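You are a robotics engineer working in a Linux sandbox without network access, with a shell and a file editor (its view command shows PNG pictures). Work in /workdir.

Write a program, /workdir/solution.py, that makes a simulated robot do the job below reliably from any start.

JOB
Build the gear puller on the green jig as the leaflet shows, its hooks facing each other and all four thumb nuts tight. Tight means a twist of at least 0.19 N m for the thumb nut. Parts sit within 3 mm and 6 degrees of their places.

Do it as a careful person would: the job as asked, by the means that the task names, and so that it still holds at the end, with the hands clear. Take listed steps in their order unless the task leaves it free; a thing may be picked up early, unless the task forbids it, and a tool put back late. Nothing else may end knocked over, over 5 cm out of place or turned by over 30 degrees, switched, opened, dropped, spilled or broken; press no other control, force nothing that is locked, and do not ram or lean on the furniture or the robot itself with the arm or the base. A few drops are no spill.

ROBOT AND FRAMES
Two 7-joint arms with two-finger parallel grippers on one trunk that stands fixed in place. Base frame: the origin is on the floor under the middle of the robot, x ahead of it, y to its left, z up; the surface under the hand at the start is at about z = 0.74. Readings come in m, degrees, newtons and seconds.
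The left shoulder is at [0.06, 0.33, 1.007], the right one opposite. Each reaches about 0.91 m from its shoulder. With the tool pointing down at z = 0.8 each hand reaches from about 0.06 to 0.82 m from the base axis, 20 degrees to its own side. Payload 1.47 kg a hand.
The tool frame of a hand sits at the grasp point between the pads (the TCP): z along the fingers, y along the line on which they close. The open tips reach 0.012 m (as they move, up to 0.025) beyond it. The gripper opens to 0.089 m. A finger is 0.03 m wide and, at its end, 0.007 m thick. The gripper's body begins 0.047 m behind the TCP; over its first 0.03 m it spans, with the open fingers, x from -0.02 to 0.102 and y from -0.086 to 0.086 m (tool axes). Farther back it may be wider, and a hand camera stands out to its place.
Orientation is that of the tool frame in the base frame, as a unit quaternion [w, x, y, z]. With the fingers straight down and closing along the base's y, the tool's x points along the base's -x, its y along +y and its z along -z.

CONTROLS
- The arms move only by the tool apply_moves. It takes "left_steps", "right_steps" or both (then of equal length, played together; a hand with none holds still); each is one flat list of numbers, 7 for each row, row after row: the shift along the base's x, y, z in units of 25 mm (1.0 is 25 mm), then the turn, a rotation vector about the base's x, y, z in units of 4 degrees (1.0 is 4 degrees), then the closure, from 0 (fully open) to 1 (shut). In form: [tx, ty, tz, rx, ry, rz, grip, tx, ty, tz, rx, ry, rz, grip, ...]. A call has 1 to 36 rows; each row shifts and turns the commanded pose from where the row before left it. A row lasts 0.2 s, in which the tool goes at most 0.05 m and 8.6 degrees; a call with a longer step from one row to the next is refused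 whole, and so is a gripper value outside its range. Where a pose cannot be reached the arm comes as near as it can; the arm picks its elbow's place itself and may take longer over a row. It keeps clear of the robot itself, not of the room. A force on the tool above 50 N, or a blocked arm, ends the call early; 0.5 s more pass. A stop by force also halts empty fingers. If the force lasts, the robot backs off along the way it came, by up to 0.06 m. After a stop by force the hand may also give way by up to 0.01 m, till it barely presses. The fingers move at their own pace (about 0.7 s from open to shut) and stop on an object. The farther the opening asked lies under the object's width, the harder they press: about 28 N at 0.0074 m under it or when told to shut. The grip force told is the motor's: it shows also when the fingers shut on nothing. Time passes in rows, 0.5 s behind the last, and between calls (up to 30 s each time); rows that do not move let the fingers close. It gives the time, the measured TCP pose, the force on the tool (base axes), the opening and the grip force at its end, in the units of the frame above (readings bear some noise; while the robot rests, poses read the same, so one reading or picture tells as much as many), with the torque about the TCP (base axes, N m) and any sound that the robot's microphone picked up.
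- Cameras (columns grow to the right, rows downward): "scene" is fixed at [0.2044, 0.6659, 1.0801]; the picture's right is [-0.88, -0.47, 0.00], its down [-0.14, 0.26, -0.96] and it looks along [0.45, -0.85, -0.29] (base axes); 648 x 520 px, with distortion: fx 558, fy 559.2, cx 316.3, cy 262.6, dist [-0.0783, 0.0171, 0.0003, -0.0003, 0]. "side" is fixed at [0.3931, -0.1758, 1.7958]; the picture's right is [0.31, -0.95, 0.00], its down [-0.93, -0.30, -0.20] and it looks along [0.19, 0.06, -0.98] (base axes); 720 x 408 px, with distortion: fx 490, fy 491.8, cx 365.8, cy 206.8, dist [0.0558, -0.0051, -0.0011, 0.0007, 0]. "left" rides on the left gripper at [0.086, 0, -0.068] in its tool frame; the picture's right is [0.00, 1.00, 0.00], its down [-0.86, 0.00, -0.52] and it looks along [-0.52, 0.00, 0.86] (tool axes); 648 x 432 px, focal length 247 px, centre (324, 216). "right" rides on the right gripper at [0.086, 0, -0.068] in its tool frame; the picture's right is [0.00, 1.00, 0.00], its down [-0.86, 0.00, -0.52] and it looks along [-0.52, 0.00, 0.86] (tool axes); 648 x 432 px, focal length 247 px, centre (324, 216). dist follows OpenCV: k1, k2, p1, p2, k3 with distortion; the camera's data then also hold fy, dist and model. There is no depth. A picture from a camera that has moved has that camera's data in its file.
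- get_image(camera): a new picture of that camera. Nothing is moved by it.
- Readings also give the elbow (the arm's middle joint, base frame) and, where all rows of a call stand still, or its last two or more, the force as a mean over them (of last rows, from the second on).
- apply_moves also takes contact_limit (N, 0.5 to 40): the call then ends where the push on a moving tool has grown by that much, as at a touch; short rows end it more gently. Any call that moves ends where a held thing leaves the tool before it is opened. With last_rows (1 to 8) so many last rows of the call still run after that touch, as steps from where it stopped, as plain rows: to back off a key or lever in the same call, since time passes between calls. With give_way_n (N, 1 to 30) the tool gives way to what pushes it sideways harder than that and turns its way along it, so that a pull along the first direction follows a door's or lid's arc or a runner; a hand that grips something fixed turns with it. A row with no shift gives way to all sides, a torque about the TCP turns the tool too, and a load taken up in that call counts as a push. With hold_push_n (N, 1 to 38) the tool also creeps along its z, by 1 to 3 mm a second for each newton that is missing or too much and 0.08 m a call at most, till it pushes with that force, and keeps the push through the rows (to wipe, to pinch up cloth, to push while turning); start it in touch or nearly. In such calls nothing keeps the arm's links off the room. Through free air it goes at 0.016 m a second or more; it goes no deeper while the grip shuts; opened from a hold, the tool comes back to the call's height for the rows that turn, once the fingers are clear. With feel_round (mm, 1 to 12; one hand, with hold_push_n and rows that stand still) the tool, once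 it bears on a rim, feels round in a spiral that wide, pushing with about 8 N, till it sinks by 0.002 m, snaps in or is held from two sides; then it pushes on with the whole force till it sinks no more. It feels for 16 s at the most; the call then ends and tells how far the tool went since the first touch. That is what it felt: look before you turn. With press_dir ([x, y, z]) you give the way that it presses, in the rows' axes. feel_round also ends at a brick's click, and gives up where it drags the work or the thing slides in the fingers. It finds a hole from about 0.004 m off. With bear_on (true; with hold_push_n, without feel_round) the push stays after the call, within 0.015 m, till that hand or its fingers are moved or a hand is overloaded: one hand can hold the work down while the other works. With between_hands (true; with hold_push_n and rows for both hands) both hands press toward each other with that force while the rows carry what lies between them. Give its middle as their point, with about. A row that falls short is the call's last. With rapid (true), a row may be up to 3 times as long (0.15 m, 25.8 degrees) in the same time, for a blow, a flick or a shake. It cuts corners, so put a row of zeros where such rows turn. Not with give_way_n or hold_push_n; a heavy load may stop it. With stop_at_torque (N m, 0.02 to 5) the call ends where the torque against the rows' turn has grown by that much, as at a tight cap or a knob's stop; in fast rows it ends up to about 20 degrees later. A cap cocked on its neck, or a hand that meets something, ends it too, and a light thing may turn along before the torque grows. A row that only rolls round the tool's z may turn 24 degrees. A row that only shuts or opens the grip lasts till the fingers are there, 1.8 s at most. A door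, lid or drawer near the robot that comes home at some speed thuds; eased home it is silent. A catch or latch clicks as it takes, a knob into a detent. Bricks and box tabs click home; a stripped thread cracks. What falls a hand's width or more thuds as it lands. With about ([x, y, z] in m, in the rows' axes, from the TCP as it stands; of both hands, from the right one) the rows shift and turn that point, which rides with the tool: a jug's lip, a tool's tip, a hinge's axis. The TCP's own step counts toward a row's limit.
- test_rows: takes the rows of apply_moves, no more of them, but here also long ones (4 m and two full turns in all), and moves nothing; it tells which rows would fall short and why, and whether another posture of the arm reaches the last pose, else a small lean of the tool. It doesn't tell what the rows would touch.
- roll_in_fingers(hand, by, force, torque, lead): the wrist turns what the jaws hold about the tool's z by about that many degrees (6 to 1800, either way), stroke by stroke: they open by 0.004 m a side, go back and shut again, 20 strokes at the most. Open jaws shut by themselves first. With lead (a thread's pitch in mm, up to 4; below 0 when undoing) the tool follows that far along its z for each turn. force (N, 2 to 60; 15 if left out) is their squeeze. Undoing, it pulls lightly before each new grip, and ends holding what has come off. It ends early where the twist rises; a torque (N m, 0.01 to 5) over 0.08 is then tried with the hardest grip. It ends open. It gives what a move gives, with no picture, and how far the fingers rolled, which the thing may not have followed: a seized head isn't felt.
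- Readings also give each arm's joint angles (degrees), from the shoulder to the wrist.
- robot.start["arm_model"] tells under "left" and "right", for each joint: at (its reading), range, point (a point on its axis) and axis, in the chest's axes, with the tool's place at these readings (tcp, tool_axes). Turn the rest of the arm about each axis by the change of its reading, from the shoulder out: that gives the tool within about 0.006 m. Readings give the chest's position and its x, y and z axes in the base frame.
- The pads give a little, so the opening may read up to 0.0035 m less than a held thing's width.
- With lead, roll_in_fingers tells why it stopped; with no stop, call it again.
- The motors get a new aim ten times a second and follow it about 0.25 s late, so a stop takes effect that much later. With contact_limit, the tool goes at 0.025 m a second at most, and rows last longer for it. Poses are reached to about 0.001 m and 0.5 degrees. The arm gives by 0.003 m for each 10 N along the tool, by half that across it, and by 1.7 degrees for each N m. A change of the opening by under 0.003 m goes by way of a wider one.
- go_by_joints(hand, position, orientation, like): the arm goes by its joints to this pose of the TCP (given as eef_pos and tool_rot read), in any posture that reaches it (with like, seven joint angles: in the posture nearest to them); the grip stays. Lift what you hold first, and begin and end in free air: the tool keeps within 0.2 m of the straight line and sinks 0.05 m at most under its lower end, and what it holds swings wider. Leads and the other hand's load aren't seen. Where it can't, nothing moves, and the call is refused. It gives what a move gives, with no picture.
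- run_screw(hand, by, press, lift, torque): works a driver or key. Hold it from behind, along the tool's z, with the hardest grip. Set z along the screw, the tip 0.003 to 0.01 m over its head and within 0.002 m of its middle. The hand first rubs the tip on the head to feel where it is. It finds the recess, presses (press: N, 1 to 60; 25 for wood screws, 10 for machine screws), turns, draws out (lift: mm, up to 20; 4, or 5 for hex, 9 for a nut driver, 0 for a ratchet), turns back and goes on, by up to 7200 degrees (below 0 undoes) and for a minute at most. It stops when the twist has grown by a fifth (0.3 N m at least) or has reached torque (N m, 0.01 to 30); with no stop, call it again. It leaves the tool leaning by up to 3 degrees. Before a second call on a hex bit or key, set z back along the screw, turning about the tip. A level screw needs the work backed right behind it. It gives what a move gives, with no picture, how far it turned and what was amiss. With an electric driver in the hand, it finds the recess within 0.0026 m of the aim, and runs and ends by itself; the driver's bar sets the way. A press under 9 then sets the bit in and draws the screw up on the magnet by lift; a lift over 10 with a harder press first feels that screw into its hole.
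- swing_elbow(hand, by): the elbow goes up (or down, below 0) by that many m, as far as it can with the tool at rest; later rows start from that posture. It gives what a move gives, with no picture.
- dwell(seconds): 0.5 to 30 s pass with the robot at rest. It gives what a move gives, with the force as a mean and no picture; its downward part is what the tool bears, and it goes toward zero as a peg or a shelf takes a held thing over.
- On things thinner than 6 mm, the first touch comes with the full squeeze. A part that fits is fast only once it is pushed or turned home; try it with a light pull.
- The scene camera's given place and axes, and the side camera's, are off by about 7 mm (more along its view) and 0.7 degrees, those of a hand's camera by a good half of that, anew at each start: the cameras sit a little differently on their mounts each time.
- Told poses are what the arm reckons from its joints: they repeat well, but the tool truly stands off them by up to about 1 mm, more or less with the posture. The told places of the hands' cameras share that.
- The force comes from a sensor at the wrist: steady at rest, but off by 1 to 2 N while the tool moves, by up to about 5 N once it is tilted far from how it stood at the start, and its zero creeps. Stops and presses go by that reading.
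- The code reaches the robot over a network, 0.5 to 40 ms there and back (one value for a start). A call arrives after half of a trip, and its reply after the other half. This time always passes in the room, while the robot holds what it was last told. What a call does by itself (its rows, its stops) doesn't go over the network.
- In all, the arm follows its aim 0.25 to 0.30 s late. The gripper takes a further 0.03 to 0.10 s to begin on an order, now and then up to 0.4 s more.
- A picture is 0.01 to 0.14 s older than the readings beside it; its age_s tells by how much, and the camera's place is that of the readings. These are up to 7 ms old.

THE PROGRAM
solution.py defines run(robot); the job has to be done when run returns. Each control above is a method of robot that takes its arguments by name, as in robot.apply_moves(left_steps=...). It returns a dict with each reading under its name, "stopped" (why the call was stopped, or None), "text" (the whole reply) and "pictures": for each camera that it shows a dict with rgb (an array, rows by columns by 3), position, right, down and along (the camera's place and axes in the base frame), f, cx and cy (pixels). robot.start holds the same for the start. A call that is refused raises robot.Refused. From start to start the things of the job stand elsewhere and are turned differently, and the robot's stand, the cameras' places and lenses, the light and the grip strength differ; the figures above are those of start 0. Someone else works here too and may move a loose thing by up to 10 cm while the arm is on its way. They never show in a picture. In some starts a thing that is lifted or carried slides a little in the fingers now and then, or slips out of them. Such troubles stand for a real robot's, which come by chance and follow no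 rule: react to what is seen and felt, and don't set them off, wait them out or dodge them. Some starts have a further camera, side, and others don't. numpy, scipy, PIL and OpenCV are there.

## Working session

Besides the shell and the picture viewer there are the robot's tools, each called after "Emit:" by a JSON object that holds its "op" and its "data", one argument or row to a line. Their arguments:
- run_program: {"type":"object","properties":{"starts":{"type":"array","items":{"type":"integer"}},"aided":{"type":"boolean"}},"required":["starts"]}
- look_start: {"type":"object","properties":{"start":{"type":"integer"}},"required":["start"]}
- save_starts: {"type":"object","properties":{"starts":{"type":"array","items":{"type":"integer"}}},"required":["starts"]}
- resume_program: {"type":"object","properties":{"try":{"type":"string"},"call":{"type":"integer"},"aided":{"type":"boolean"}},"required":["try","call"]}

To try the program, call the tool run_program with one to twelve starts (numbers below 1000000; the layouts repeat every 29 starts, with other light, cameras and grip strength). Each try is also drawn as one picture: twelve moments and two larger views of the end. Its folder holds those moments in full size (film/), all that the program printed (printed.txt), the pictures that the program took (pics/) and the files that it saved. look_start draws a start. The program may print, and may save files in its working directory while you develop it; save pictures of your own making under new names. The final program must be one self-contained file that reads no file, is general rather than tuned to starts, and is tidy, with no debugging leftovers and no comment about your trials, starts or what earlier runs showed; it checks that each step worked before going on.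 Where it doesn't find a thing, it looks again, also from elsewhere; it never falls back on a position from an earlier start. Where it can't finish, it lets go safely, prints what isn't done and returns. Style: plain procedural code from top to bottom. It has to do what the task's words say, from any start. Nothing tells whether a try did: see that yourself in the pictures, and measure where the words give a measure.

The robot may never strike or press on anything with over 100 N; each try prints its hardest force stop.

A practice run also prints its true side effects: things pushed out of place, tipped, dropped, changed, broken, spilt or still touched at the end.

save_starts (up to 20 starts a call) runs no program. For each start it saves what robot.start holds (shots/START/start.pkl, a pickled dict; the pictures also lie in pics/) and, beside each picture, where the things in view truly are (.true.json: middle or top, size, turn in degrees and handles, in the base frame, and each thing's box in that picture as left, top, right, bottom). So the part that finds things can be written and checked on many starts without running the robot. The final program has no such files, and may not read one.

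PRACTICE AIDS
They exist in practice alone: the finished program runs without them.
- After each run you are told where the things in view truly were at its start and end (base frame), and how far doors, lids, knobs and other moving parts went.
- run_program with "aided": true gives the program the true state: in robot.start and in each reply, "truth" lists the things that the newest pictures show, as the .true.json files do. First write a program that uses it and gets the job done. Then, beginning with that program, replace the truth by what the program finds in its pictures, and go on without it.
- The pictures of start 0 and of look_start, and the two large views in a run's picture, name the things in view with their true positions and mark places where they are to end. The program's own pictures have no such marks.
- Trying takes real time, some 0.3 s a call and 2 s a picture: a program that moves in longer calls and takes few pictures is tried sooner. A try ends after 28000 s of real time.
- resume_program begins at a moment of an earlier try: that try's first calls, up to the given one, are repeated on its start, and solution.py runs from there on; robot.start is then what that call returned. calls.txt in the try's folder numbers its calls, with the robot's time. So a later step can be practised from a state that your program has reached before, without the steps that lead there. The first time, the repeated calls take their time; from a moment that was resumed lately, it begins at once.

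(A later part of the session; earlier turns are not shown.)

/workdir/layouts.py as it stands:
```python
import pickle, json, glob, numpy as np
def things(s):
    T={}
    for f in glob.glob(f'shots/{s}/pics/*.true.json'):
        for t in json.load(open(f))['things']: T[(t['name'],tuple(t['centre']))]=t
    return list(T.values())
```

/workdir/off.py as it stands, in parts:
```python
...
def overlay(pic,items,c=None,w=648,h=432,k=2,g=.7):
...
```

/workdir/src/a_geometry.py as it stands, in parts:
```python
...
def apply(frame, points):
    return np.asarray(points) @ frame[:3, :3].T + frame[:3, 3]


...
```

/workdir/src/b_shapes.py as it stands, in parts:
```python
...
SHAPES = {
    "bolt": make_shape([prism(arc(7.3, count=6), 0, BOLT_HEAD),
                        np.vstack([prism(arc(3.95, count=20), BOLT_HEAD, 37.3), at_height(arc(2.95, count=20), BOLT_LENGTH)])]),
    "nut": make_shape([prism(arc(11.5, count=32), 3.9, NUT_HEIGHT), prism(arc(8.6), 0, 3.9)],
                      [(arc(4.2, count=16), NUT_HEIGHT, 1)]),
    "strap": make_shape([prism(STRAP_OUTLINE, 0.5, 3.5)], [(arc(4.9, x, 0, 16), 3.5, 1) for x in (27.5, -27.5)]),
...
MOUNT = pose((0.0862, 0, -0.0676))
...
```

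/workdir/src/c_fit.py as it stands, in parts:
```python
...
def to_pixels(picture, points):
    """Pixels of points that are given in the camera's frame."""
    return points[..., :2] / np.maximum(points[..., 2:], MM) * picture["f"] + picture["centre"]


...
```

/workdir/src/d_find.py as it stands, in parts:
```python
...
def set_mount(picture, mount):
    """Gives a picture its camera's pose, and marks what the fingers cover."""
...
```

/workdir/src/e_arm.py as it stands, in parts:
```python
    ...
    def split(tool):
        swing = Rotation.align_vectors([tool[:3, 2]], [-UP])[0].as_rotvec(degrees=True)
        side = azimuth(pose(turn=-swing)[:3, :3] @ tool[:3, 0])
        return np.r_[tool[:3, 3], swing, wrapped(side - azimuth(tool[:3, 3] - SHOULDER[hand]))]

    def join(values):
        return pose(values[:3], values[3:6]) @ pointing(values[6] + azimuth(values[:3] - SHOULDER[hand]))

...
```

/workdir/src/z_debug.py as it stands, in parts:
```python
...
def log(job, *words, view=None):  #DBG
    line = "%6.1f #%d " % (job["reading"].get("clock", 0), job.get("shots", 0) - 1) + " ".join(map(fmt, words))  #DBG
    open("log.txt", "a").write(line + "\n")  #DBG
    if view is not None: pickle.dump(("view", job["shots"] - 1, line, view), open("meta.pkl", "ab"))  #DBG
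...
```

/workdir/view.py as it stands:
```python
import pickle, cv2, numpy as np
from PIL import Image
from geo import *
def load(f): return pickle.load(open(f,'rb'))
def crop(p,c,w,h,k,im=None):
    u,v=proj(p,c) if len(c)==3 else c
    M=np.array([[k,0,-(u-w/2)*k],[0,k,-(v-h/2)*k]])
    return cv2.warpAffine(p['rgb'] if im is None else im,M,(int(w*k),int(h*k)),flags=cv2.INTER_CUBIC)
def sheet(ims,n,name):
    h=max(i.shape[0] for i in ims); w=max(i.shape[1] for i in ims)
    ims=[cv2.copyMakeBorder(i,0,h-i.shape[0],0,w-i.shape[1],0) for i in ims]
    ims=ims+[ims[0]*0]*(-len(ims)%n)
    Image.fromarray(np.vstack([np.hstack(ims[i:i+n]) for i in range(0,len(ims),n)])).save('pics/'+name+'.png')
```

Emit:
{"op": "run_program", "data": {
  "starts": [22,12,1],
  "aided": true
}}

```text
start 22: the program crashed; ended at 356 s after 257 calls; force stops 0; side effects: none; picture: runs/006_start22/film.png
truly, at the start (base frame, m): puller bolt middle [0.669, -0.023, 0.76], turned -53.0 degrees; puller bolt middle [0.589, 0.073, 0.76], turned 168.0 degrees; puller bolt middle [0.588, 0.116, 0.76], turned -65.0 degrees; puller bolt middle [0.598, 0.04, 0.76], turned 118.0 degrees; link strap middle [0.454, 0.195, 0.757], turned -69.0 degrees; link strap middle [0.503, 0.212, 0.757], turned -73.0 degrees; link strap middle [0.552, 0.229, 0.757], turned -68.0 degrees; link strap middle [0.601, 0.246, 0.757], turned -71.0 degrees; red puller yoke middle [0.338, 0.044, 0.748], turned -156.0 degrees; puller leg middle [0.596, -0.224, 0.748], turned 93.0 degrees; puller leg middle [0.667, -0.432, 0.748], turned 104.0 degrees; thumb nut middle [0.457, -0.107, 0.748], turned -40.0 degrees; thumb nut middle [0.736, -0.19, 0.748], turned -21.0 degrees; thumb nut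 middle [0.545, 0.115, 0.748], turned 92.0 degrees; thumb nut middle [0.493, -0.33, 0.748], turned 171.0 degrees; strap rest middle [0.527, 0.221, 0.747], turned 19.0 degrees
truly, at the end (base frame, m): puller bolt middle [0.59, -0.009, 0.767], turned -30.0 degrees; puller bolt middle [0.64, -0.097, 0.767], turned 151.0 degrees; puller bolt middle [0.64, -0.033, 0.767], turned -96.0 degrees; puller bolt middle [0.59, -0.121, 0.767], turned 87.0 degrees; link strap middle [0.615, -0.109, 0.754], turned -155.0 degrees; link strap middle [0.615, -0.022, 0.754], turned 154.0 degrees; link strap middle [0.551, 0.229, 0.757], turned -68.0 degrees; link strap middle [0.6, 0.246, 0.757], turned -71.0 degrees; red puller yoke middle [0.639, -0.065, 0.764], turned -90.0 degrees; puller leg middle [0.546, -0.013, 0.764], turned 88.0 degrees; puller leg middle [0.547, -0.117, 0.764], turned -88.0 degrees; thumb nut middle [0.457, -0.107, 0.748], turned -40.0 degrees; thumb nut middle [0.736, -0.19, 0.748], turned -21.0 degrees; thumb nut middle [0.545, 0.115, 0.748], turned 92.0 degrees; thumb nut middle [0.493, -0.33, 0.748], turned 171.0 degrees; plumb bob middle [0.492, -0.657, 0.749], turned -86.0 degrees
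Traceback (most recent call last):
  File "solution.py", line 1173, in run
    if not do_step(job, kind, seat, depth):
           ~~~~~~~^^^^^^^^^^^^^^^^^^^^^^^^
  File "solution.py", line 1159, in do_step
    hold = pick(job, plan)
  File "solution.py", line 996, in pick
    travel(job, hand, raised(part["pose"] @ grasp["tool"], 0.04))
    ~~~~~~^^^^^^^^^^^^^^^^^^^^^^^^^^^^^^^^^^^^^^^^^^^^^^^^^^^^^^^
  File "solution.py", line 676, in travel
    move(job, hand, *way[:3], step=0.045)
    ~~~~^^^^^^^^^^^^^^^^^^^^^^^^^^^^^^^^^
  File "solution.py", line 617, in move
    return send(job, hand, rows, **options)
  File "solution.py", line 585, in send
    job["reading"] = job["robot"].apply_moves(**{hand + "_steps": steps}, **options)
                     ~~~~~~~~~~~~~~~~~~~~~~~~^^^^^^^^^^^^^^^^^^^^^^^^^^^^^^^^^^^^^^^
Refused: row 3 steps farther than a row can; nothing moved

start 12: the program ran to its end; ended at 1027 s after 440 calls; force stops 0; side effects: none; picture: runs/006_start12/film.png
truly, at the start (base frame, m): puller bolt middle [0.454, -0.083, 0.76], turned -46.0 degrees; puller bolt middle [0.58, 0.165, 0.76], turned 85.0 degrees; puller bolt middle [0.666, 0.195, 0.76], turned -33.0 degrees; puller bolt middle [0.592, 0.076, 0.76], turned -47.0 degrees; link strap middle [0.545, 0.312, 0.757], turned -83.0 degrees; link strap middle [0.596, 0.317, 0.757], turned -87.0 degrees; link strap middle [0.648, 0.321, 0.757], turned -82.0 degrees; link strap middle [0.7, 0.326, 0.757], turned -85.0 degrees; red puller yoke middle [0.718, 0.083, 0.748], turned 170.0 degrees; puller leg middle [0.651, -0.114, 0.748], turned 94.0 degrees; puller leg middle [0.707, -0.223, 0.748], turned -77.0 degrees; thumb nut middle [0.548, -0.299, 0.748], turned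 158.0 degrees; thumb nut middle [0.535, -0.118, 0.748], turned 70.0 degrees; thumb nut middle [0.394, -0.02, 0.748], turned -14.0 degrees; thumb nut middle [0.802, -0.327, 0.748], turned 83.0 degrees; strap rest middle [0.622, 0.319, 0.747], turned 5.0 degrees
truly, at the end (base frame, m): puller bolt middle [0.64, 0.017, 0.767], turned -38.0 degrees; puller bolt middle [0.59, 0.041, 0.767], turned 81.0 degrees; puller bolt middle [0.59, -0.071, 0.767], turned -30.0 degrees; puller bolt middle [0.64, -0.047, 0.767], turned -98.0 degrees; link strap middle [0.615, 0.029, 0.754], turned -26.0 degrees; link strap middle [0.615, -0.059, 0.774], turned 26.0 degrees; link strap middle [0.614, -0.059, 0.754], turned 25.0 degrees; link strap middle [0.615, 0.029, 0.774], turned -25.0 degrees; red puller yoke middle [0.639, -0.015, 0.764], turned -90.0 degrees; puller leg middle [0.546, 0.036, 0.764], turned 90.0 degrees; puller leg middle [0.546, -0.066, 0.764], turned -89.0 degrees; thumb nut middle [0.64, -0.047, 0.784], turned 124.0 degrees; thumb nut middle [0.455, -0.113, 0.748], turned -33.0 degrees; thumb nut middle [0.64, 0.017, 0.784], turned -29.0 degrees; thumb nut middle [0.59, 0.041, 0.784], turned 78.0 degrees; plumb bob middle [0.492, -0.607, 0.749], turned -86.0 degrees
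truly, parts that move: brown mailer left front ear turns from 90 (shut) to 0 (open) degrees: -0 at the start, -0 to -0 on the way, -0 at the end

start 1: the program ran to its end; ended at 321 s after 237 calls; force stops 0; side effects: none; picture: runs/006_start1/film.png
truly, at the start (base frame, m): puller bolt middle [0.866, 0.289, 0.76], turned -180.0 degrees; puller bolt middle [0.655, 0.083, 0.76], turned -73.0 degrees; puller bolt middle [0.363, 0.181, 0.76], turned 160.0 degrees; puller bolt middle [0.63, 0.156, 0.76], turned -29.0 degrees; link strap middle [0.626, 0.264, 0.757], turned -100.0 degrees; link strap middle [0.677, 0.253, 0.757], turned -104.0 degrees; link strap middle [0.727, 0.243, 0.757], turned -99.0 degrees; link strap middle [0.778, 0.232, 0.757], turned -102.0 degrees; red puller yoke middle [0.344, 0.034, 0.748], turned 6.0 degrees; puller leg middle [0.625, -0.18, 0.748], turned 91.0 degrees; puller leg middle [0.745, -0.003, 0.748], turned 173.0 degrees; thumb nut middle [0.71, -0.36, 0.748], turned -100.0 degrees; thumb nut middle [0.671, -0.116, 0.748], turned -8.0 degrees; thumb nut middle [0.713, -0.23, 0.748], turned 100.0 degrees; thumb nut middle [0.785, -0.152, 0.747], turned 11.0 degrees; brass ferrule middle [0.568, 0.395, 0.747], turned -90.0 degrees
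truly, at the end (base frame, m): puller bolt middle [0.59, -0.071, 0.767], turned 150.0 degrees; puller bolt middle [0.64, -0.047, 0.767], turned -92.0 degrees; puller bolt middle [0.59, 0.041, 0.767], turned 148.0 degrees; puller bolt middle [0.64, 0.017, 0.767], turned -28.0 degrees; link strap middle [0.615, -0.059, 0.754], turned -153.0 degrees; link strap middle [0.615, 0.029, 0.754], turned 154.0 degrees; link strap middle [0.727, 0.243, 0.757], turned -99.0 degrees; link strap middle [0.778, 0.232, 0.757], turned -102.0 degrees; red puller yoke middle [0.639, -0.015, 0.764], turned -90.0 degrees; puller leg middle [0.547, 0.037, 0.764], turned 89.0 degrees; puller leg middle [0.745, -0.003, 0.748], turned 173.0 degrees; thumb nut middle [0.71, -0.36, 0.748], turned -100.0 degrees; thumb nut middle [0.671, -0.116, 0.748], turned -8.0 degrees; thumb nut middle [0.713, -0.23, 0.748], turned 100.0 degrees; thumb nut middle [0.785, -0.152, 0.747], turned 11.0 degrees; plumb bob middle [0.492, -0.607, 0.749], turned -86.0 degrees
Not done: right leg
```

```bash
cd /workdir; grep -v '    \. ' runs/006_start12/log.txt | cut -c1-190 | head -120 | grep -v found
```

```text
  19.1 #5 mount right 0.849 [-1.5 -0.23 -5.4]
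  32.9 #11 mount left 0.941 [-3.9 0.08 -5.1]
  36.1 #11 jig 0.609 (575.2 -15.2 752.0 y0.1 t0.0,0.0) leaflet (808.2 -12.2 740.0 y-3.0 t0.0,0.0)
  36.1 #11 PICK bolt right True 3.11 (454.5 -83.7 777.8 y22.6 t-0.0,0.0) 0.02
  53.4 #12 check bolt 0.624 (454.6 -83.0 740.0 y16.9 t0.0,0.0) was (454.5 -83.7 740.0 y22.6 t0.0,0.0)
  63.0 #13 check bolt 0.489 (455.0 -84.1 740.0 y12.7 t0.0,0.0) was (454.6 -83.0 740.0 y16.9 t0.0,0.0)
  64.4 #14 held 0.675 (-1.1 -0.0 38.4 y3.6 t-1.3,-0.3) was (-0.2 0.3 38.0 y4.1 t-0.3,0.2) 0.0076
  64.4 #14 SEAT 0.0378 (639.6 17.0 784.7 y34.2 t-0.1,-0.3)
  67.6 #15 held 0.671 (-0.4 0.1 37.3 y3.4 t-1.9,0.2) was (-0.2 0.3 38.0 y4.1 t-0.3,0.2) 0.0076
  67.6 #15 jig [0.52] (575.0 -15.1 752.0 y0.0 t0.0,0.0)
  73.2 #16 down [0.58 -0.29 0.40]
  75.7 #17 seated
  75.7 #17 PICK bolt right True 0.302 (591.9 75.1 777.8 y29.1 t-0.0,0.0) 0.02
  79.2 #18 check bolt 0.53 (592.0 76.3 740.0 y11.4 t0.0,0.0) was (591.9 75.1 740.0 y14.1 t0.0,0.0)
  87.3 #19 check bolt 0.501 (591.3 76.9 740.0 y-2.7 t0.0,0.0) was (592.0 76.3 740.0 y11.4 t0.0,0.0)
  88.7 #20 held 0.607 (-0.3 -0.4 37.2 y29.0 t-1.0,-0.0) was (-0.0 -0.3 37.4 y29.2 t-0.2,0.2) 0.0076
  88.7 #20 SEAT 0.297 (639.4 -47.4 784.1 y-0.8 t-0.2,-0.2)
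  91.2 #21 held 0.506 (-0.6 -0.3 37.6 y29.2 t-1.2,-0.1) was (-0.0 -0.3 37.4 y29.2 t-0.2,0.2) 0.0076
  91.2 #21 jig [0.60 0.30] (574.8 -15.3 752.0 y0.0 t0.0,0.0)
  97.0 #22 down [0.84 0.61 4.1]
 114.1 #23 clock: 114.1
left_eef_pos: [0.3601, 0.4998, 1.0509]
left_tool_rot: [0.0, 0.966, 0.258, 0.0]
left_force: [0.1, 0.3, 0.1]
left_mean force: [0.1, 0.32, 0.14]
left_moment: [-0.03, 0.01, 0.0]
left_opening: 0.0888
left_finger_force: 0.0
left_joint angles: [15.1, -33.1, -34.1, 127.4, -18.0, 81.4, 18.2]
left_elbow: [-0.0519, 0.3911, 1.2761]
right_eef_pos: [0.6394, -0.047, 0.7877]
right_tool_rot: [-0.002, 1.0, -0.012, 0.011]
right_force: [6.6, 1.2, 7.7]
right_mean force: [-0.07, 0.77, 7.61]
right_moment: [0.07, -0.22, -0.02]
right_opening: 0.0076
right_finger_force: 27.8
right_joint angles: [36.6, 45.7, -14.2, 82.1, 12.4, 52.4, 20.6]
right_elbow: [0.265, -0.1941, 1.175]
right joints allow a turn about the tool's z of: [170.0, -220.0]
the right tool went since the first touch: [-0.0006, -0.0001, -0.0001]
chest position: [0.0001, -0.0, 1.007]
chest axes: [[1.0, 0.0, 0.0], [0.0, 1.0, 0.0], [0.0, 0.0, 1.0]]
 115.2 #23 down [0.34 0.61 3.8]
 117.7 #24 seated
 117.7 #24 PICK bolt right True 1.62 (579.9 163.0 779.3 y43.1 t-4.4,-4.1) 0.02
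 122.5 #25 check bolt 0.452 (580.3 164.8 740.0 y28.9 t0.0,0.0) was (580.9 163.9 740.0 y28.1 t0.0,0.0)
 130.8 #26 check bolt 0.523 (580.5 164.8 740.0 y27.2 t0.0,0.0) was (580.3 164.8 740.0 y28.9 t0.0,0.0)
 132.2 #27 held 0.566 (-3.2 0.1 40.2 y17.2 t-6.6,0.1) was (-2.5 0.3 39.9 y16.9 t-6.0,0.3) 0.0076
 132.2 #27 SEAT 0.139 (588.6 39.6 786.6 y46.8 t-3.9,-4.6)
 134.7 #28 held 0.522 (-2.8 0.2 39.5 y17.4 t-7.3,0.4) was (-2.5 0.3 39.9 y16.9 t-6.0,0.3) 0.0076
 134.7 #28 jig [0.51 0.38 0.17] (575.2 -15.1 752.0 y-0.0 t0.0,0.0)
 141.0 #29 down [0.40 0.00 0.40]
 143.5 #30 seated
 143.5 #30 PICK bolt left True 3.33 (667.1 194.3 777.8 y-34.9 t0.0,0.0) 0.02
 154.9 #31 check bolt 0.719 (666.6 194.8 740.0 y25.7 t0.0,0.0) was (667.1 194.3 740.0 y25.1 t0.0,0.0)
 163.6 #32 check bolt 0.703 (666.4 195.0 740.0 y25.8 t0.0,0.0) was (666.6 194.8 740.0 y25.7 t0.0,0.0)
 164.9 #33 held 0.693 (-0.9 -0.0 38.0 y-59.8 t-0.2,0.1) was (-0.7 -0.1 37.8 y-59.9 t-0.3,-0.2) 0.0076
 164.9 #33 SEAT 0.0798 (590.6 -71.4 784.5 y-29.9 t-0.2,0.3)
 168.7 #34 held 0.692 (-0.6 -0.1 38.0 y-60.5 t0.2,-0.2) was (-0.7 -0.1 37.8 y-59.9 t-0.3,-0.2) 0.0076
 168.7 #34 jig [0.42 0.54 0.24 0.65] (575.3 -15.4 752.0 y0.2 t0.0,0.0)
 175.1 #35 down [-0.25 -0.05 0.10]
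 177.5 #36 seated
 177.5 #36 PICK strap left True 0.928 (545.3 311.4 780.2 y-82.9 t0.0,0.0) 0.032
 183.4 #37 check strap 0.565 (545.7 311.3 755.0 y97.3 t0.0,0.0) was (545.3 311.4 755.0 y97.1 t0.0,0.0)
 189.0 #37 touch -0.191 0.0316
 192.2 #38 check strap 0.518 (546.1 311.6 755.0 y97.2 t0.0,0.0) was (545.7 311.3 755.0 y97.3 t0.0,0.0)
 193.5 #39 held 0.603 (-1.6 0.0 27.1 y-179.7 t-1.5,0.1) was (-0.9 -0.1 26.1 y-179.9 t-0.2,-0.0) 0.0197
 193.5 #39 SEAT 0.0317 (615.7 28.2 778.1 y-25.7 t-0.1,0.1)
 197.9 #40 held 0.574 (-1.6 0.3 26.7 y-180.0 t-1.5,0.2) was (-0.9 -0.1 26.1 y-179.9 t-0.2,-0.0) 0.0197
 197.9 #40 jig [0.62 0.33 0.24 0.00 0.43] (575.2 -15.8 752.0 y-0.0 t0.0,0.0)
 204.9 #41 down [0.53 -0.11 0.50]
 207.4 #42 seated
 207.4 #42 PICK strap left True 1.58 (649.3 320.6 780.2 y-82.0 t0.0,0.0) 0.032
 212.7 #43 check strap 0.591 (648.9 321.7 755.0 y98.1 t0.0,0.0) was (649.3 320.6 755.0 y98.0 t0.0,0.0)
 218.1 #43 touch -0.291 0.0324
 222.7 #44 check strap 0.453 (649.1 321.6 755.0 y98.4 t0.0,0.0) was (648.9 321.7 755.0 y98.1 t0.0,0.0)
 224.1 #45 held 0.561 (0.3 -0.1 25.7 y179.9 t-0.4,-0.1) was (-0.0 -0.2 25.9 y179.8 t0.2,0.0) 0.02
 224.1 #45 SEAT 0.674 (615.1 -59.9 777.9 y25.7 t0.2,0.1)
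 230.2 #46 held 0.615 (0.0 -0.0 25.6 y179.7 t-0.7,0.3) was (-0.0 -0.2 25.9 y179.8 t0.2,0.0) 0.02
 230.2 #46 jig [0.54 0.51 0.41 0.39 0.00 0.64] (575.3 -15.9 752.0 y0.1 t0.0,0.0)
 237.7 #47 down [0.25 0.28 3.4]
 245.7 #48 clock: 245.7
left_eef_pos: [0.6133, -0.0593, 0.7784]
left_tool_rot: [0.006, 0.975, 0.224, 0.004]
left_force: [0.9, 0.2, 0.9]
left_mean force: [-1.38, 0.88, 7.15]
left_moment: [-0.04, -0.01, -0.01]
left_opening: 0.0197
left_finger_force: 28.1
left_joint angles: [39.9, 53.4, -7.5, 68.9, 7.3, 57.3, 57.4]
left_elbow: [0.2689, 0.165, 1.1401]
right_eef_pos: [0.3605, -0.4987, 1.049]
right_tool_rot: [-0.002, 0.967, -0.255, -0.002]
right_force: [-0.9, -0.1, 0.4]
right_mean force: [-0.57, -0.1, 0.31]
right_moment: [0.02, -0.13, 0.0]
right_opening: 0.0208
right_finger_force: 0.1
right_joint angles: [3.2, -29.5, -25.6, 127.9, -12.3, 79.6, 12.4]
right_elbow: [-0.0411, -0.3581, 1.285]
left joints allow a turn about the tool's z of: [260.0, -130.0]
the left tool went since the first touch: [-0.0024, 0.0003, -0.0028]
chest position: [0.0, -0.0, 1.007]
chest axes: [[1.0, 0.0, 0.0], [0.0, 1.0, 0.0], [0.0, 0.0, 1.0]]
```

```bash
cd /workdir; cat > logv.sh <<'E'
#!/bin/bash
# logv.sh RUN from to [all]
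awk -v a=$2 -v b=$3 '/^ *[0-9]+\.[0-9] #/ && $1>=a && $1<=b' runs/$1/log.txt | { [ -z "$4" ] && grep -v '    \. ' || cat; } | sed 's/ t-\?0.0,-\?0.0//g' | cut -c1-${W:-200}
E
chmod +x logv.sh; ./logv.sh 006_start12 246 2000 | grep -v "check\|seated\|clock" | cut -c1-150; grep -v "^ *[0-9]*\.[0-9] #\|^left_\|^right_\|^chest\|joints allow" runs/006_start12/log.txt
```

```text
 247.0 #48 down [-1.9 0.58 0.30]
 249.4 #49 PICK yoke left True 1.27 (724.5 113.3 766.4 y-100.2) 0.0224
 266.1 #52 held 0.545 (33.1 0.0 25.6 y0.3 t-0.1,-0.4) was (32.7 0.1 26.1 y-0.1 t0.0,0.2) 0.0116
 266.1 #52 SEAT 0.359 (607.1 -15.8 782.1 y0.0 t0.0,-0.2)
 271.0 #53 held 0.476 (33.3 0.0 25.4 y-0.1 t0.9,0.6) was (32.7 0.1 26.1 y-0.1 t0.0,0.2) 0.0116
 271.0 #53 jig [0.60 0.49 0.48 0.51 0.41 0.56 0.34] (575.0 -15.6 752.0 y0.0)
 279.9 #54 down [-0.40 -0.84 0.30]
 282.4 #55 PICK left leg right True 15.7 (690.2 -107.3 767.0 y4.0) 0.0306
 302.4 #58 held 0.526 (4.3 0.1 28.0 y-0.3 t4.6,-0.4) was (4.3 0.7 27.2 y-0.0 t0.0,-0.1) 0.02
 302.4 #58 SEAT 0.412 (585.7 41.3 783.2 y-1.8 t0.0,0.1)
 305.0 #59 held 0.315 (5.4 0.1 25.8 y-1.9 t1.2,-2.1) was (4.3 0.7 27.2 y-0.0 t0.0,-0.1) 0.02
 305.0 #59 jig [0.38 0.45 0.25 0.40 0.58 0.81 0.58 0.40] (574.9 -15.5 752.0 y-0.2)
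 309.8 #60 down [-0.56 -0.35 18.2]
 315.2 #61 down [-0.46 -0.75 0.60]
 317.7 #62 PICK right leg right True 11.6 (708.0 -227.2 770.5 y13.0 t-17.5,-4.0) 0.0265
 332.2 #65 held 0.558 (32.2 0.2 40.9 y0.5 t-16.0,0.2) was (31.4 0.6 43.2 y0.8 t-18.0,-0.0) 0.0159
 332.2 #65 SEAT 0.337 (546.5 -72.7 787.4 y2.4 t-17.9,-0.7)
 335.2 #66 held 0.549 (31.8 0.2 41.6 y0.7 t-16.2,-0.6) was (31.4 0.6 43.2 y0.8 t-18.0,-0.0) 0.0159
 335.2 #66 jig [0.64 0.18 0.33 0.32 0.00 0.64 0.65 0.53 0.29] (575.0 -15.3 752.0 y0.2)
 344.5 #67 down [-0.33 0.47 0.50]
 346.9 #68 PICK strap left True 3.97 (701.1 325.4 780.2 y-84.8) 0.032
 363.4 #69 touch -0.0909 0.0321
 369.6 #71 held 0.574 (0.8 -0.2 25.2 y-179.8 t-0.1,-0.6) was (0.3 -0.2 25.7 y180.0 t0.0,-0.5) 0.02
 369.6 #71 SEAT 0.0292 (614.4 28.9 797.7 y-25.7 t0.2,0.4)
 374.2 #72 held 0.596 (-0.1 0.2 26.3 y-179.8 t-1.4,-0.4) was (0.3 -0.2 25.7 y180.0 t0.0,-0.5) 0.02
 374.2 #72 jig [0.44 0.56 0.20 0.00 0.53 0.00 0.90 0.39 0.17 0.39] (574.8 -15.8 752.0 y-0.1)
 381.9 #73 down [0.32 0.29 0.40]
 384.3 #74 PICK strap left True 1.62 (597.4 316.2 780.2 y-86.8) 0.032
 395.5 #75 touch -0.0909 0.0324
 401.4 #77 held 0.553 (0.2 -0.2 25.4 y-179.8 t0.0,-0.2) was (-0.6 -0.2 26.0 y-179.9 t0.2,0.0) 0.02
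 401.4 #77 SEAT 0.677 (615.2 -59.7 798.0 y25.9 t0.1,0.1)
 408.0 #78 held 0.674 (0.0 -0.0 25.7 y-179.7 t-1.0,0.3) was (-0.6 -0.2 26.0 y-179.9 t0.2,0.0) 0.02
 408.0 #78 jig [0.54 0.38 0.50 0.35 0.00 0.00 0.00 0.38 0.20 0.00 0.62] (574.9 -15.8 752.0 y0.0)
 413.6 #79 down [0.46 -0.31 0.20]
 416.1 #80 PICK nut left True 0.0317 (394.1 -20.2 768.4 y-45.0) 0.035
 430.5 #83 held 0.809 (-0.1 -0.0 28.6 y-44.6 t0.5,-0.0) was (-0.0 -0.0 28.5 y-44.6 t-0.1,0.0) 0.024
 430.5 #83 SEAT 0.0124 (639.4 16.3 804.5 y-29.6 t-0.1,0.0)
 433.7 #84 held 0.716 (0.1 0.0 28.4 y-44.6 t0.6,0.1) was (-0.0 -0.0 28.5 y-44.6 t-0.1,0.0) 0.024
 433.7 #84 jig [0.55 0.20 0.36 0.43 0.47 0.00 0.72 0.37 0.27 0.49 0.49 0.44] (575.2 -16.4 752.0 y-0.1)
 439.8 #85 down [0.46 0.72 7.4]
 499.2 #86 down [1.1 1.9 6.2]
 567.6 #86 down [0.86 1.0 4.9]
 591.0 #86 down [1.5 0.52 6.0]
 593.2 #87 PICK nut right True 3.09 (548.6 -299.2 768.4 y-0.2) 0.035
 611.0 #91 found nut 0.667 (492.5 -270.3 740.0 y-0.0)
 611.0 #91 PICK nut right True 0.124 (492.5 -270.3 768.4 y15.0) 0.035
 623.0 #94 held 0.771 (-1.4 0.1 29.4 y15.0 t-0.5,1.1) was (-0.2 -0.2 28.4 y15.0 t-0.1,-0.1) 0.024
 623.0 #94 SEAT 0.0444 (639.8 -48.6 804.4 y29.9 t-0.1,0.1)
 626.2 #95 held 0.63 (-1.2 0.0 28.7 y14.9 t-1.8,1.0) was (-0.2 -0.2 28.4 y15.0 t-0.1,-0.1) 0.024
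 626.2 #95 jig [0.54 0.00 0.49 0.26 0.51 0.25 0.51 0.44 0.19 0.11 0.60 0.50 0.39] (575.2 -14.8 752.0 y0.1)
 631.9 #96 down [0.32 -0.10 7.7]
 692.0 #97 down [-0.18 -0.40 5.2]
 759.8 #97 down [0.22 0.30 3.9]
 779.9 #97 down [0.32 0.10 4.1]
 782.2 #98 PICK nut right True 2.57 (799.8 -327.6 767.9 y-0.1 t-6.0,0.0) 0.035
 794.6 #101 held 0.738 (-2.1 0.0 28.7 y-0.7 t-5.7,0.7) was (-1.3 -0.1 28.0 y-0.5 t-6.1,0.1) 0.0235
 794.6 #101 SEAT 0.0615 (588.7 40.3 804.0 y29.6 t-5.2,-3.1)
 799.3 #102 held 0.631 (-1.2 -0.1 28.2 y-0.4 t-4.3,-0.1) was (-1.3 -0.1 28.0 y-0.5 t-6.1,0.1) 0.0235
 799.3 #102 jig [0.42 0.00 0.00 0.14 0.22 0.32 0.36 0.48 0.11 0.42 0.49 0.47 0.49 0.62] (575.6 -15.0 752.0 y0.2)
 804.9 #103 down [-1.1 0.46 7.6]
 865.7 #104 down [-3.5 -0.84 7.3]
 933.2 #104 down [-0.06 0.66 7.8]
 982.4 #104 down [-6.8 3.4 11.9]
 985.0 #105 PICK nut right True 4.78 (535.4 -118.2 768.4 y90.2) 0.035
1001.9 #108 held 0.796 (-0.5 0.0 31.5 y89.6 t4.0,-0.7) was (0.2 0.1 28.1 y89.7 t0.2,0.4) 0.024
1001.9 #108 SEAT 0.0448 (590.7 -71.1 804.1 y29.9 t0.4,-0.2)
1003.1 #109 held 0.113 (0.4 0.2 28.2 y89.9 t0.1,0.6) was (0.2 0.1 28.1 y89.7 t0.2,0.4) 0
1003.1 #109 jig [0.34 0.00 0.00 0.00 0.24 0.00 0.74 0.45 0.00 0.24 0.00 0.30 0.00 0.49 0.00] (575.9 -13.9 752.0 y-0.6)
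1013.8 #110 down [0.17 0.08 6.6]
1015.9 #111 down [0.07 -0.02 6.6]
1017.9 #111 down [0.07 0.08 6.6]
1019.9 #111 down [0.07 0.08 6.6]
the right tool went since the first touch: [-0.0006, -0.0001, -0.0001]
the left tool went since the first touch: [-0.0024, 0.0003, -0.0028]
stopped in row 3 (left hand): it sank and bears again, or is held from two sides; the commanded pose is now the measured one
the right tool went since the first touch: [-0.0009, -0.0005, -0.0169]
stopped in row 3 (right hand): it sank and bears again, or is held from two sides; the commanded pose is now the measured one
fingers rolled: 1070.0
strokes: 7
fingers rolled: 1080.0
strokes: 7
fingers rolled: 75.0
strokes: 2
stopped: the twist at the wrist rose to the torque asked for
fingers rolled: 1080.0
strokes: 7
fingers rolled: 1080.0
strokes: 7
fingers rolled: 21.0
strokes: 2
stopped: the twist at the wrist rose to the torque asked for
fingers rolled: 1070.0
strokes: 7
fingers rolled: 1080.0
strokes: 7
fingers rolled: 289.0
strokes: 5
stopped: the grip shut on nothing
fingers rolled: 0.0
strokes: 0
stopped: the jaws are shut, and hold nothing
fingers rolled: 0.0
strokes: 0
stopped: the jaws are shut, and hold nothing
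fingers rolled: 0.0
strokes: 0
stopped: the jaws are shut, and hold nothing
```

```bash
cd /workdir; cat >> off.py <<'E'
def load_run(name):
    "pictures (list) and views (list of (index, line, items))"
    d='runs/'+name+'/'; files=[f for f in sorted(glob.glob(d+'pics/*.png'),key=lambda f:int(f.split('/')[-1].split('_')[0])) if not f.split('/')[-1].startswith('000')]
    metas,views=[],[]
    with open(d+'meta.pkl','rb') as f:
        while True:
            try: r=pickle.load(f)
            except EOFError: break
            if r[0]=='picture': metas.append(r)
            else: views.append((r[1],r[2],r[3] if isinstance(r[3],list) else [r[3]]))
    last={m[2]:m[3]['mount'] for m in metas}
    def get(i):
        _,_,hand,p,truth=metas[i]; p=dict(p); rgb=cv2.imread(files[i])[...,::-1].copy()
        p.update(rgb=rgb,smooth=cv2.GaussianBlur(rgb.astype(np.float32),(0,0),.6),truth=truth,hand=hand)
        set_mount(p,last[hand] if p['mount'] is MOUNT or np.allclose(p['mount'],MOUNT) else p['mount']); return p
    get.count=len(metas)
    return get,views
def tile(p,items,text,size=300,span=None,g=.7):
    fr=[(SHAPES[k],p['view']@T,[p['fingers']]) for k,T in items]
    if fr:
        c=np.vstack([to_pixels(p,apply(f,s['corners'])) for s,f,_ in fr]).clip((0,0),(648,432)); w=span or max(70,(c.max(0)-c.min(0)).max()*1.25); c=(c.max(0)+c.min(0))/2
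    else: c=np.array([324,240]); w=span or 260
    im=overlay(p,fr,c,w,w,size/w,g); im=cv2.resize(im,(size,size))
    cv2.putText(im,text,(2,14),0,.5,(0,0,0),3); cv2.putText(im,text,(2,14),0,.5,(255,255,0),1); return im
E
cat > look.py <<'E'
# look.py RUN ids... : tiles with logged overlays ; rN = raw crop; fN = full picture
exec(open('off.py').read())
get,views=load_run(sys.argv[1]); ims=[]; size=320
for a in sys.argv[2:]:
    if a[0]=='f': ims.append(cv2.putText((255*(get(int(a[1:]))['rgb']/255.)**.75).astype(np.uint8),a,(2,14),0,.5,(255,0,0),1)); continue
    if a[0]=='r': ims.append(tile(get(int(a[1:])),[],a,size,170)); continue
    lo,hi=(list(map(int,a.split('-')))*2)[:2] if '-' not in a else map(int,a.split('-'))
    for i,line,items in views:
        if lo<=i<=hi: ims.append(tile(get(i),items,' '.join(line.split()[1:5])[:30],size))
sheet(ims,min(len(ims),6 if ims[0].shape[1]<400 else 3),'m')
E
python3 look.py 006_start12 12-13 15 r16 17 18-21 r22 r23 24 43-44 46 r47 r48
```

```text
(no output)
```

View /workdir/pics/m.png

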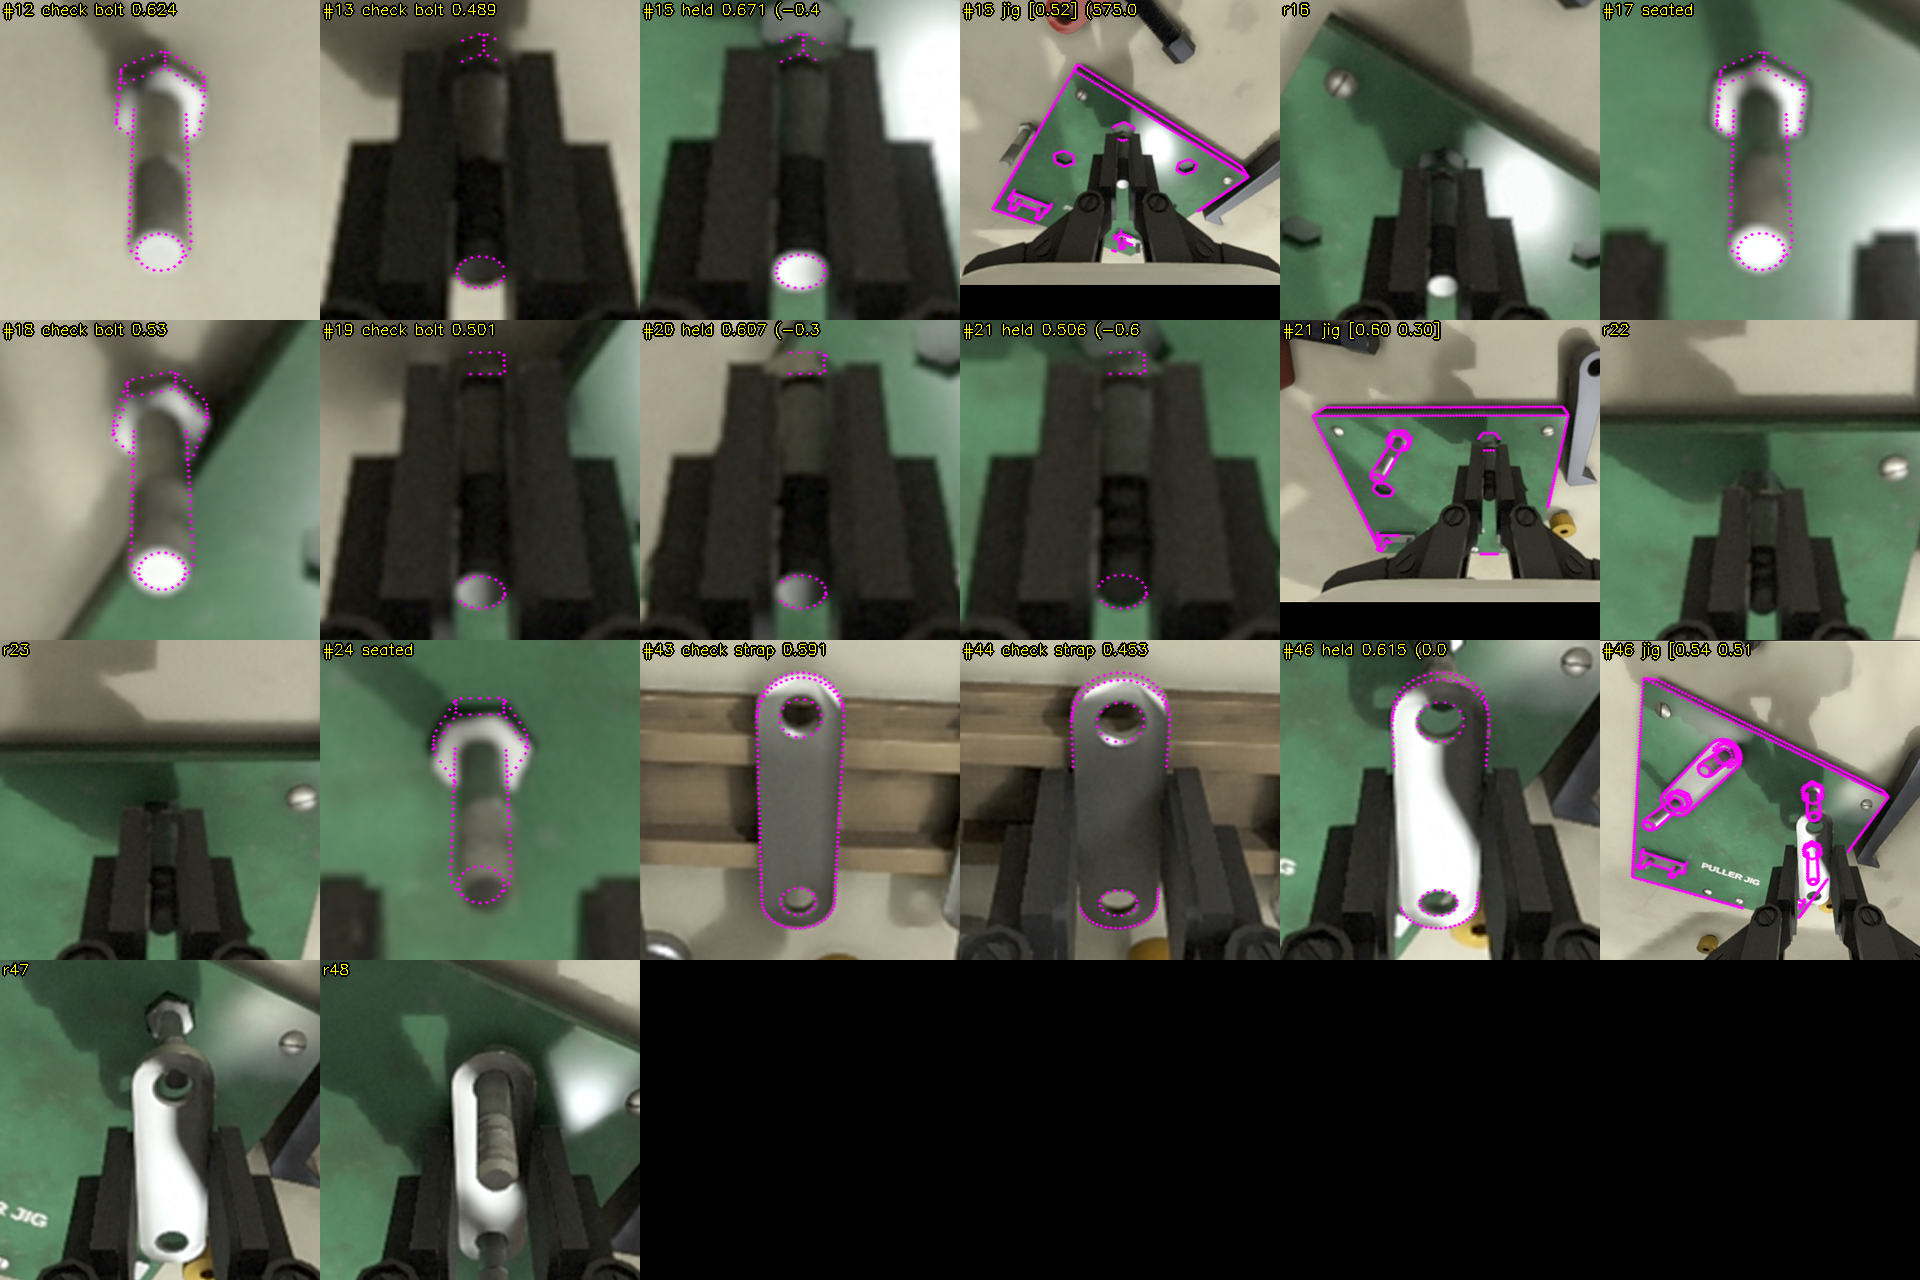

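```bash
cd /workdir; W=230 ./logv.sh 006_start12 433 594 all | grep -v "jig\|held\|clock" | sed 's/right joints allow a turn about the tool.s z of//;s/left joints allow a turn about the tool.s z of//'; echo; W=260 ./logv.sh 006_start12 990 1004 all | grep -v "jig"| sed 's/right joints allow a turn about the tool.s z of//'; python3 look.py 006_start12 r85 r86 87 r96 r97 98 r103 r104 105-108 f109 2>&1 | tail -1;  python3 look.py 006_start12 r85 r86 87 r97 98 r104 105-108 r109 58 59
```

```text
 433.7 #83    . l rows 13  (639.9 16.2 821.8 y-29.8 t-0.0,-0.1) F [-0.20 0.30 -0.30] M [-0.04 -0.03 -0.02] op 24.0 28.2  {"": [190.0, -200.0]}
 434.7 #84    . l rows 2  (639.1 15.1 817.4 y-29.9 t0.1,-0.1) F [0.00 0.10 -0.20] M [-0.01 -0.01 0.00] op 24.0 27.2  {"": [190.0, -200.0]}
 435.5 #84    . l rows 1  (640.9 15.3 817.8 y-29.3 t-0.3,0.1) F [-0.40 0.10 -0.20] M [-0.02 -0.07 0.00] op 24.0 27.6  {"": [190.0, -200.0]}
 436.2 #84    . l rows 1  (638.1 15.4 817.4 y-29.9 t0.1,-0.1) F [-0.10 0.30 -0.50] M [-0.03 -0.03 -0.01] op 24.0 28.6  {"": [190.0, -200.0]}
 436.9 #84    . l rows 1  (640.2 15.9 817.8 y-29.8 t-0.1,0.5) F [-0.20 0.10 -0.40] M [-0.02 -0.03 -0.02] op 24.0 27.7  {"": [190.0, -200.0]}
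 437.8 #84    . l rows 1  (639.7 15.3 817.1 y-29.5 t-0.0,-0.5) F [-0.10 0.30 -0.20] M [-0.04 -0.02 -0.01] op 24.0 27.5  {"": [190.0, -200.0]}
 439.8 #85    . l rows 12 {'contact_limit': 4} (640.1 16.2 811.9 y-29.5 t-0.3,0.2) F [0.10 0.70 0.20] M [-0.02 -0.08 -0.01] op 24.0 27.8 stopped in row 7 (left hand): the force on the tool changed by as much as was asked; the comm
 439.8 #85 down [0.46 0.72 7.4]
 499.2 #86    . l roll (640.7 17.4 810.7 y159.6 t-0.9,-0.2) F [-0.20 0.10 0.00] M [-0.01 -0.04 -0.02] op 35.9 0.1  {'fingers rolled': 1070.0, 'strokes': 7}
 499.2 #86 down [1.1 1.9 6.2]
 567.6 #86    . l roll (640.5 16.5 809.4 y159.4 t-0.4,0.9) F [-0.20 0.20 -0.20] M [-0.03 -0.04 -0.01] op 35.6 0.1  {'fingers rolled': 1080.0, 'strokes': 7}
 567.6 #86 down [0.86 1.0 4.9]
 591.0 #86    . l roll (641.1 16.0 810.5 y-43.0 t-0.5,0.6) F [0.00 0.10 0.00] M [-0.01 -0.01 -0.02] op 35.9 0.1 the twist at the wrist rose to the torque asked for {'fingers rolled': 75.0, 'strokes': 2}
 591.0 #86 down [1.5 0.52 6.0]
 591.7 #86    . l rows 1  (641.0 16.0 810.5 y-43.0 t-0.5,0.6) F [0.00 -0.10 0.00] M [0.02 -0.02 -0.02] op 35.9 0.2  {"": [180.0, -210.0]}
 593.2 #86    . l rows 5  (640.8 16.1 850.9 y-43.0 t-0.6,0.7) F [-0.20 -0.10 -0.10] M [0.02 -0.05 -0.02] op 35.9 0  {"": [180.0, -210.0]}
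 593.2 #87 seated
 593.2 #87 PICK nut right True 3.09 (548.6 -299.2 768.4 y-0.2) 0.035

 991.1 #105    . r rows 25  (536.8 -117.6 889.9 y90.0 t-0.1,0.1) F [-1.1 0.10 0.40] M [-0.01 -0.15 0.02] op 59.9 0.1  {"": [250.0, -150.0]}
 992.4 #105    . r rows 4  (535.4 -118.1 808.7 y90.4 t-0.1,0.2) F [-1.1 0.10 0.40] M [0.01 -0.15 0.02] op 59.9 0.1  {"": [280.0, -150.0]}
 992.4 #106 check nut 0.592 (535.0 -118.1 740.0 y0.1) was (535.4 -118.2 740.0 y0.2)
 993.4 #106    . r rows 1  (535.1 -118.2 808.3 y90.4 t-0.1,0.2) F [-1.2 -0.60 0.30] M [0.09 -0.17 0.02] op 34.8 0  {"": [280.0, -150.0]}
 995.5 #106    . r rows 8 {'contact_limit': 5} (535.3 -118.0 772.3 y90.0 t0.2,-0.2) F [-0.90 -0.40 0.40] M [0.06 -0.12 0.02] op 34.8 0  {"": [280.0, -150.0]}
 996.5 #106    . r rows 2  (535.3 -118.1 767.9 y90.0 t0.2,-0.2) F [-1.1 -0.40 0.50] M [0.07 -0.16 0.02] op 34.8 0  {"": [280.0, -150.0]}
 997.2 #106    . r rows 1  (535.2 -118.2 769.0 y90.2 t-0.2,-0.0) F [-1.0 -0.10 0.50] M [0.02 -0.14 0.02] op 34.8 0.2  {"": [280.0, -150.0]}
 997.9 #106    . r rows 1  (534.1 -117.8 767.9 y90.2 t-0.2,-0.0) F [-0.90 -0.40 0.50] M [0.08 -0.12 0.02] op 34.8 0  {"": [280.0, -150.0]}
 998.7 #106    . r rows 1  (534.9 -118.4 768.9 y90.0 t-0.2,0.0) F [-0.90 -0.30 0.70] M [0.05 -0.12 0.02] op 34.8 0.1  {"": [280.0, -150.0]}
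 999.4 #106    . r rows 1  (535.2 -118.2 768.1 y90.0 t0.4,0.2) F [-1.3 -0.30 0.40] M [0.06 -0.18 0.02] op 34.8 0.1  {"": [280.0, -150.0]}
1000.5 #106    . r rows 1  (535.3 -118.2 768.1 y90.0 t0.4,0.2) F [-1.1 -0.30 0.50] M [0.06 -0.15 0.02] op 24.0 27.7  {"": [280.0, -150.0]}
1000.5 #107 check nut 0.644 (535.2 -118.1 740.0 y0.3) was (535.0 -118.1 740.0 y0.1)
1001.9 #107    . r rows 4  (534.6 -118.3 813.6 y90.0 t0.2,-0.3) F [-1.0 -0.40 -0.30] M [0.05 -0.17 0.01] op 24.0 0.5  {"": [280.0, -150.0]}
1001.9 #108 held 0.796 (-0.5 0.0 31.5 y89.6 t4.0,-0.7) was (0.2 0.1 28.1 y89.7 t0.2,0.4) 0.024
1001.9 #108 SEAT 0.0448 (590.7 -71.1 804.1 y29.9 t0.4,-0.2)
1003.1 #108    . r rows 14  (535.0 -118.3 827.8 y89.7 t0.1,-0.2) F [-0.80 -0.50 0.60] M [0.09 -0.10 0.02] op 0.0 22.6 stopped in row 4 (right hand): the held thing left the tool; the commanded pose is now the measured one {"right joints allow a turn about the 
1003.1 #109 held 0.113 (0.4 0.2 28.2 y89.9 t0.1,0.6) was (0.2 0.1 28.1 y89.7 t0.2,0.4) 0
```

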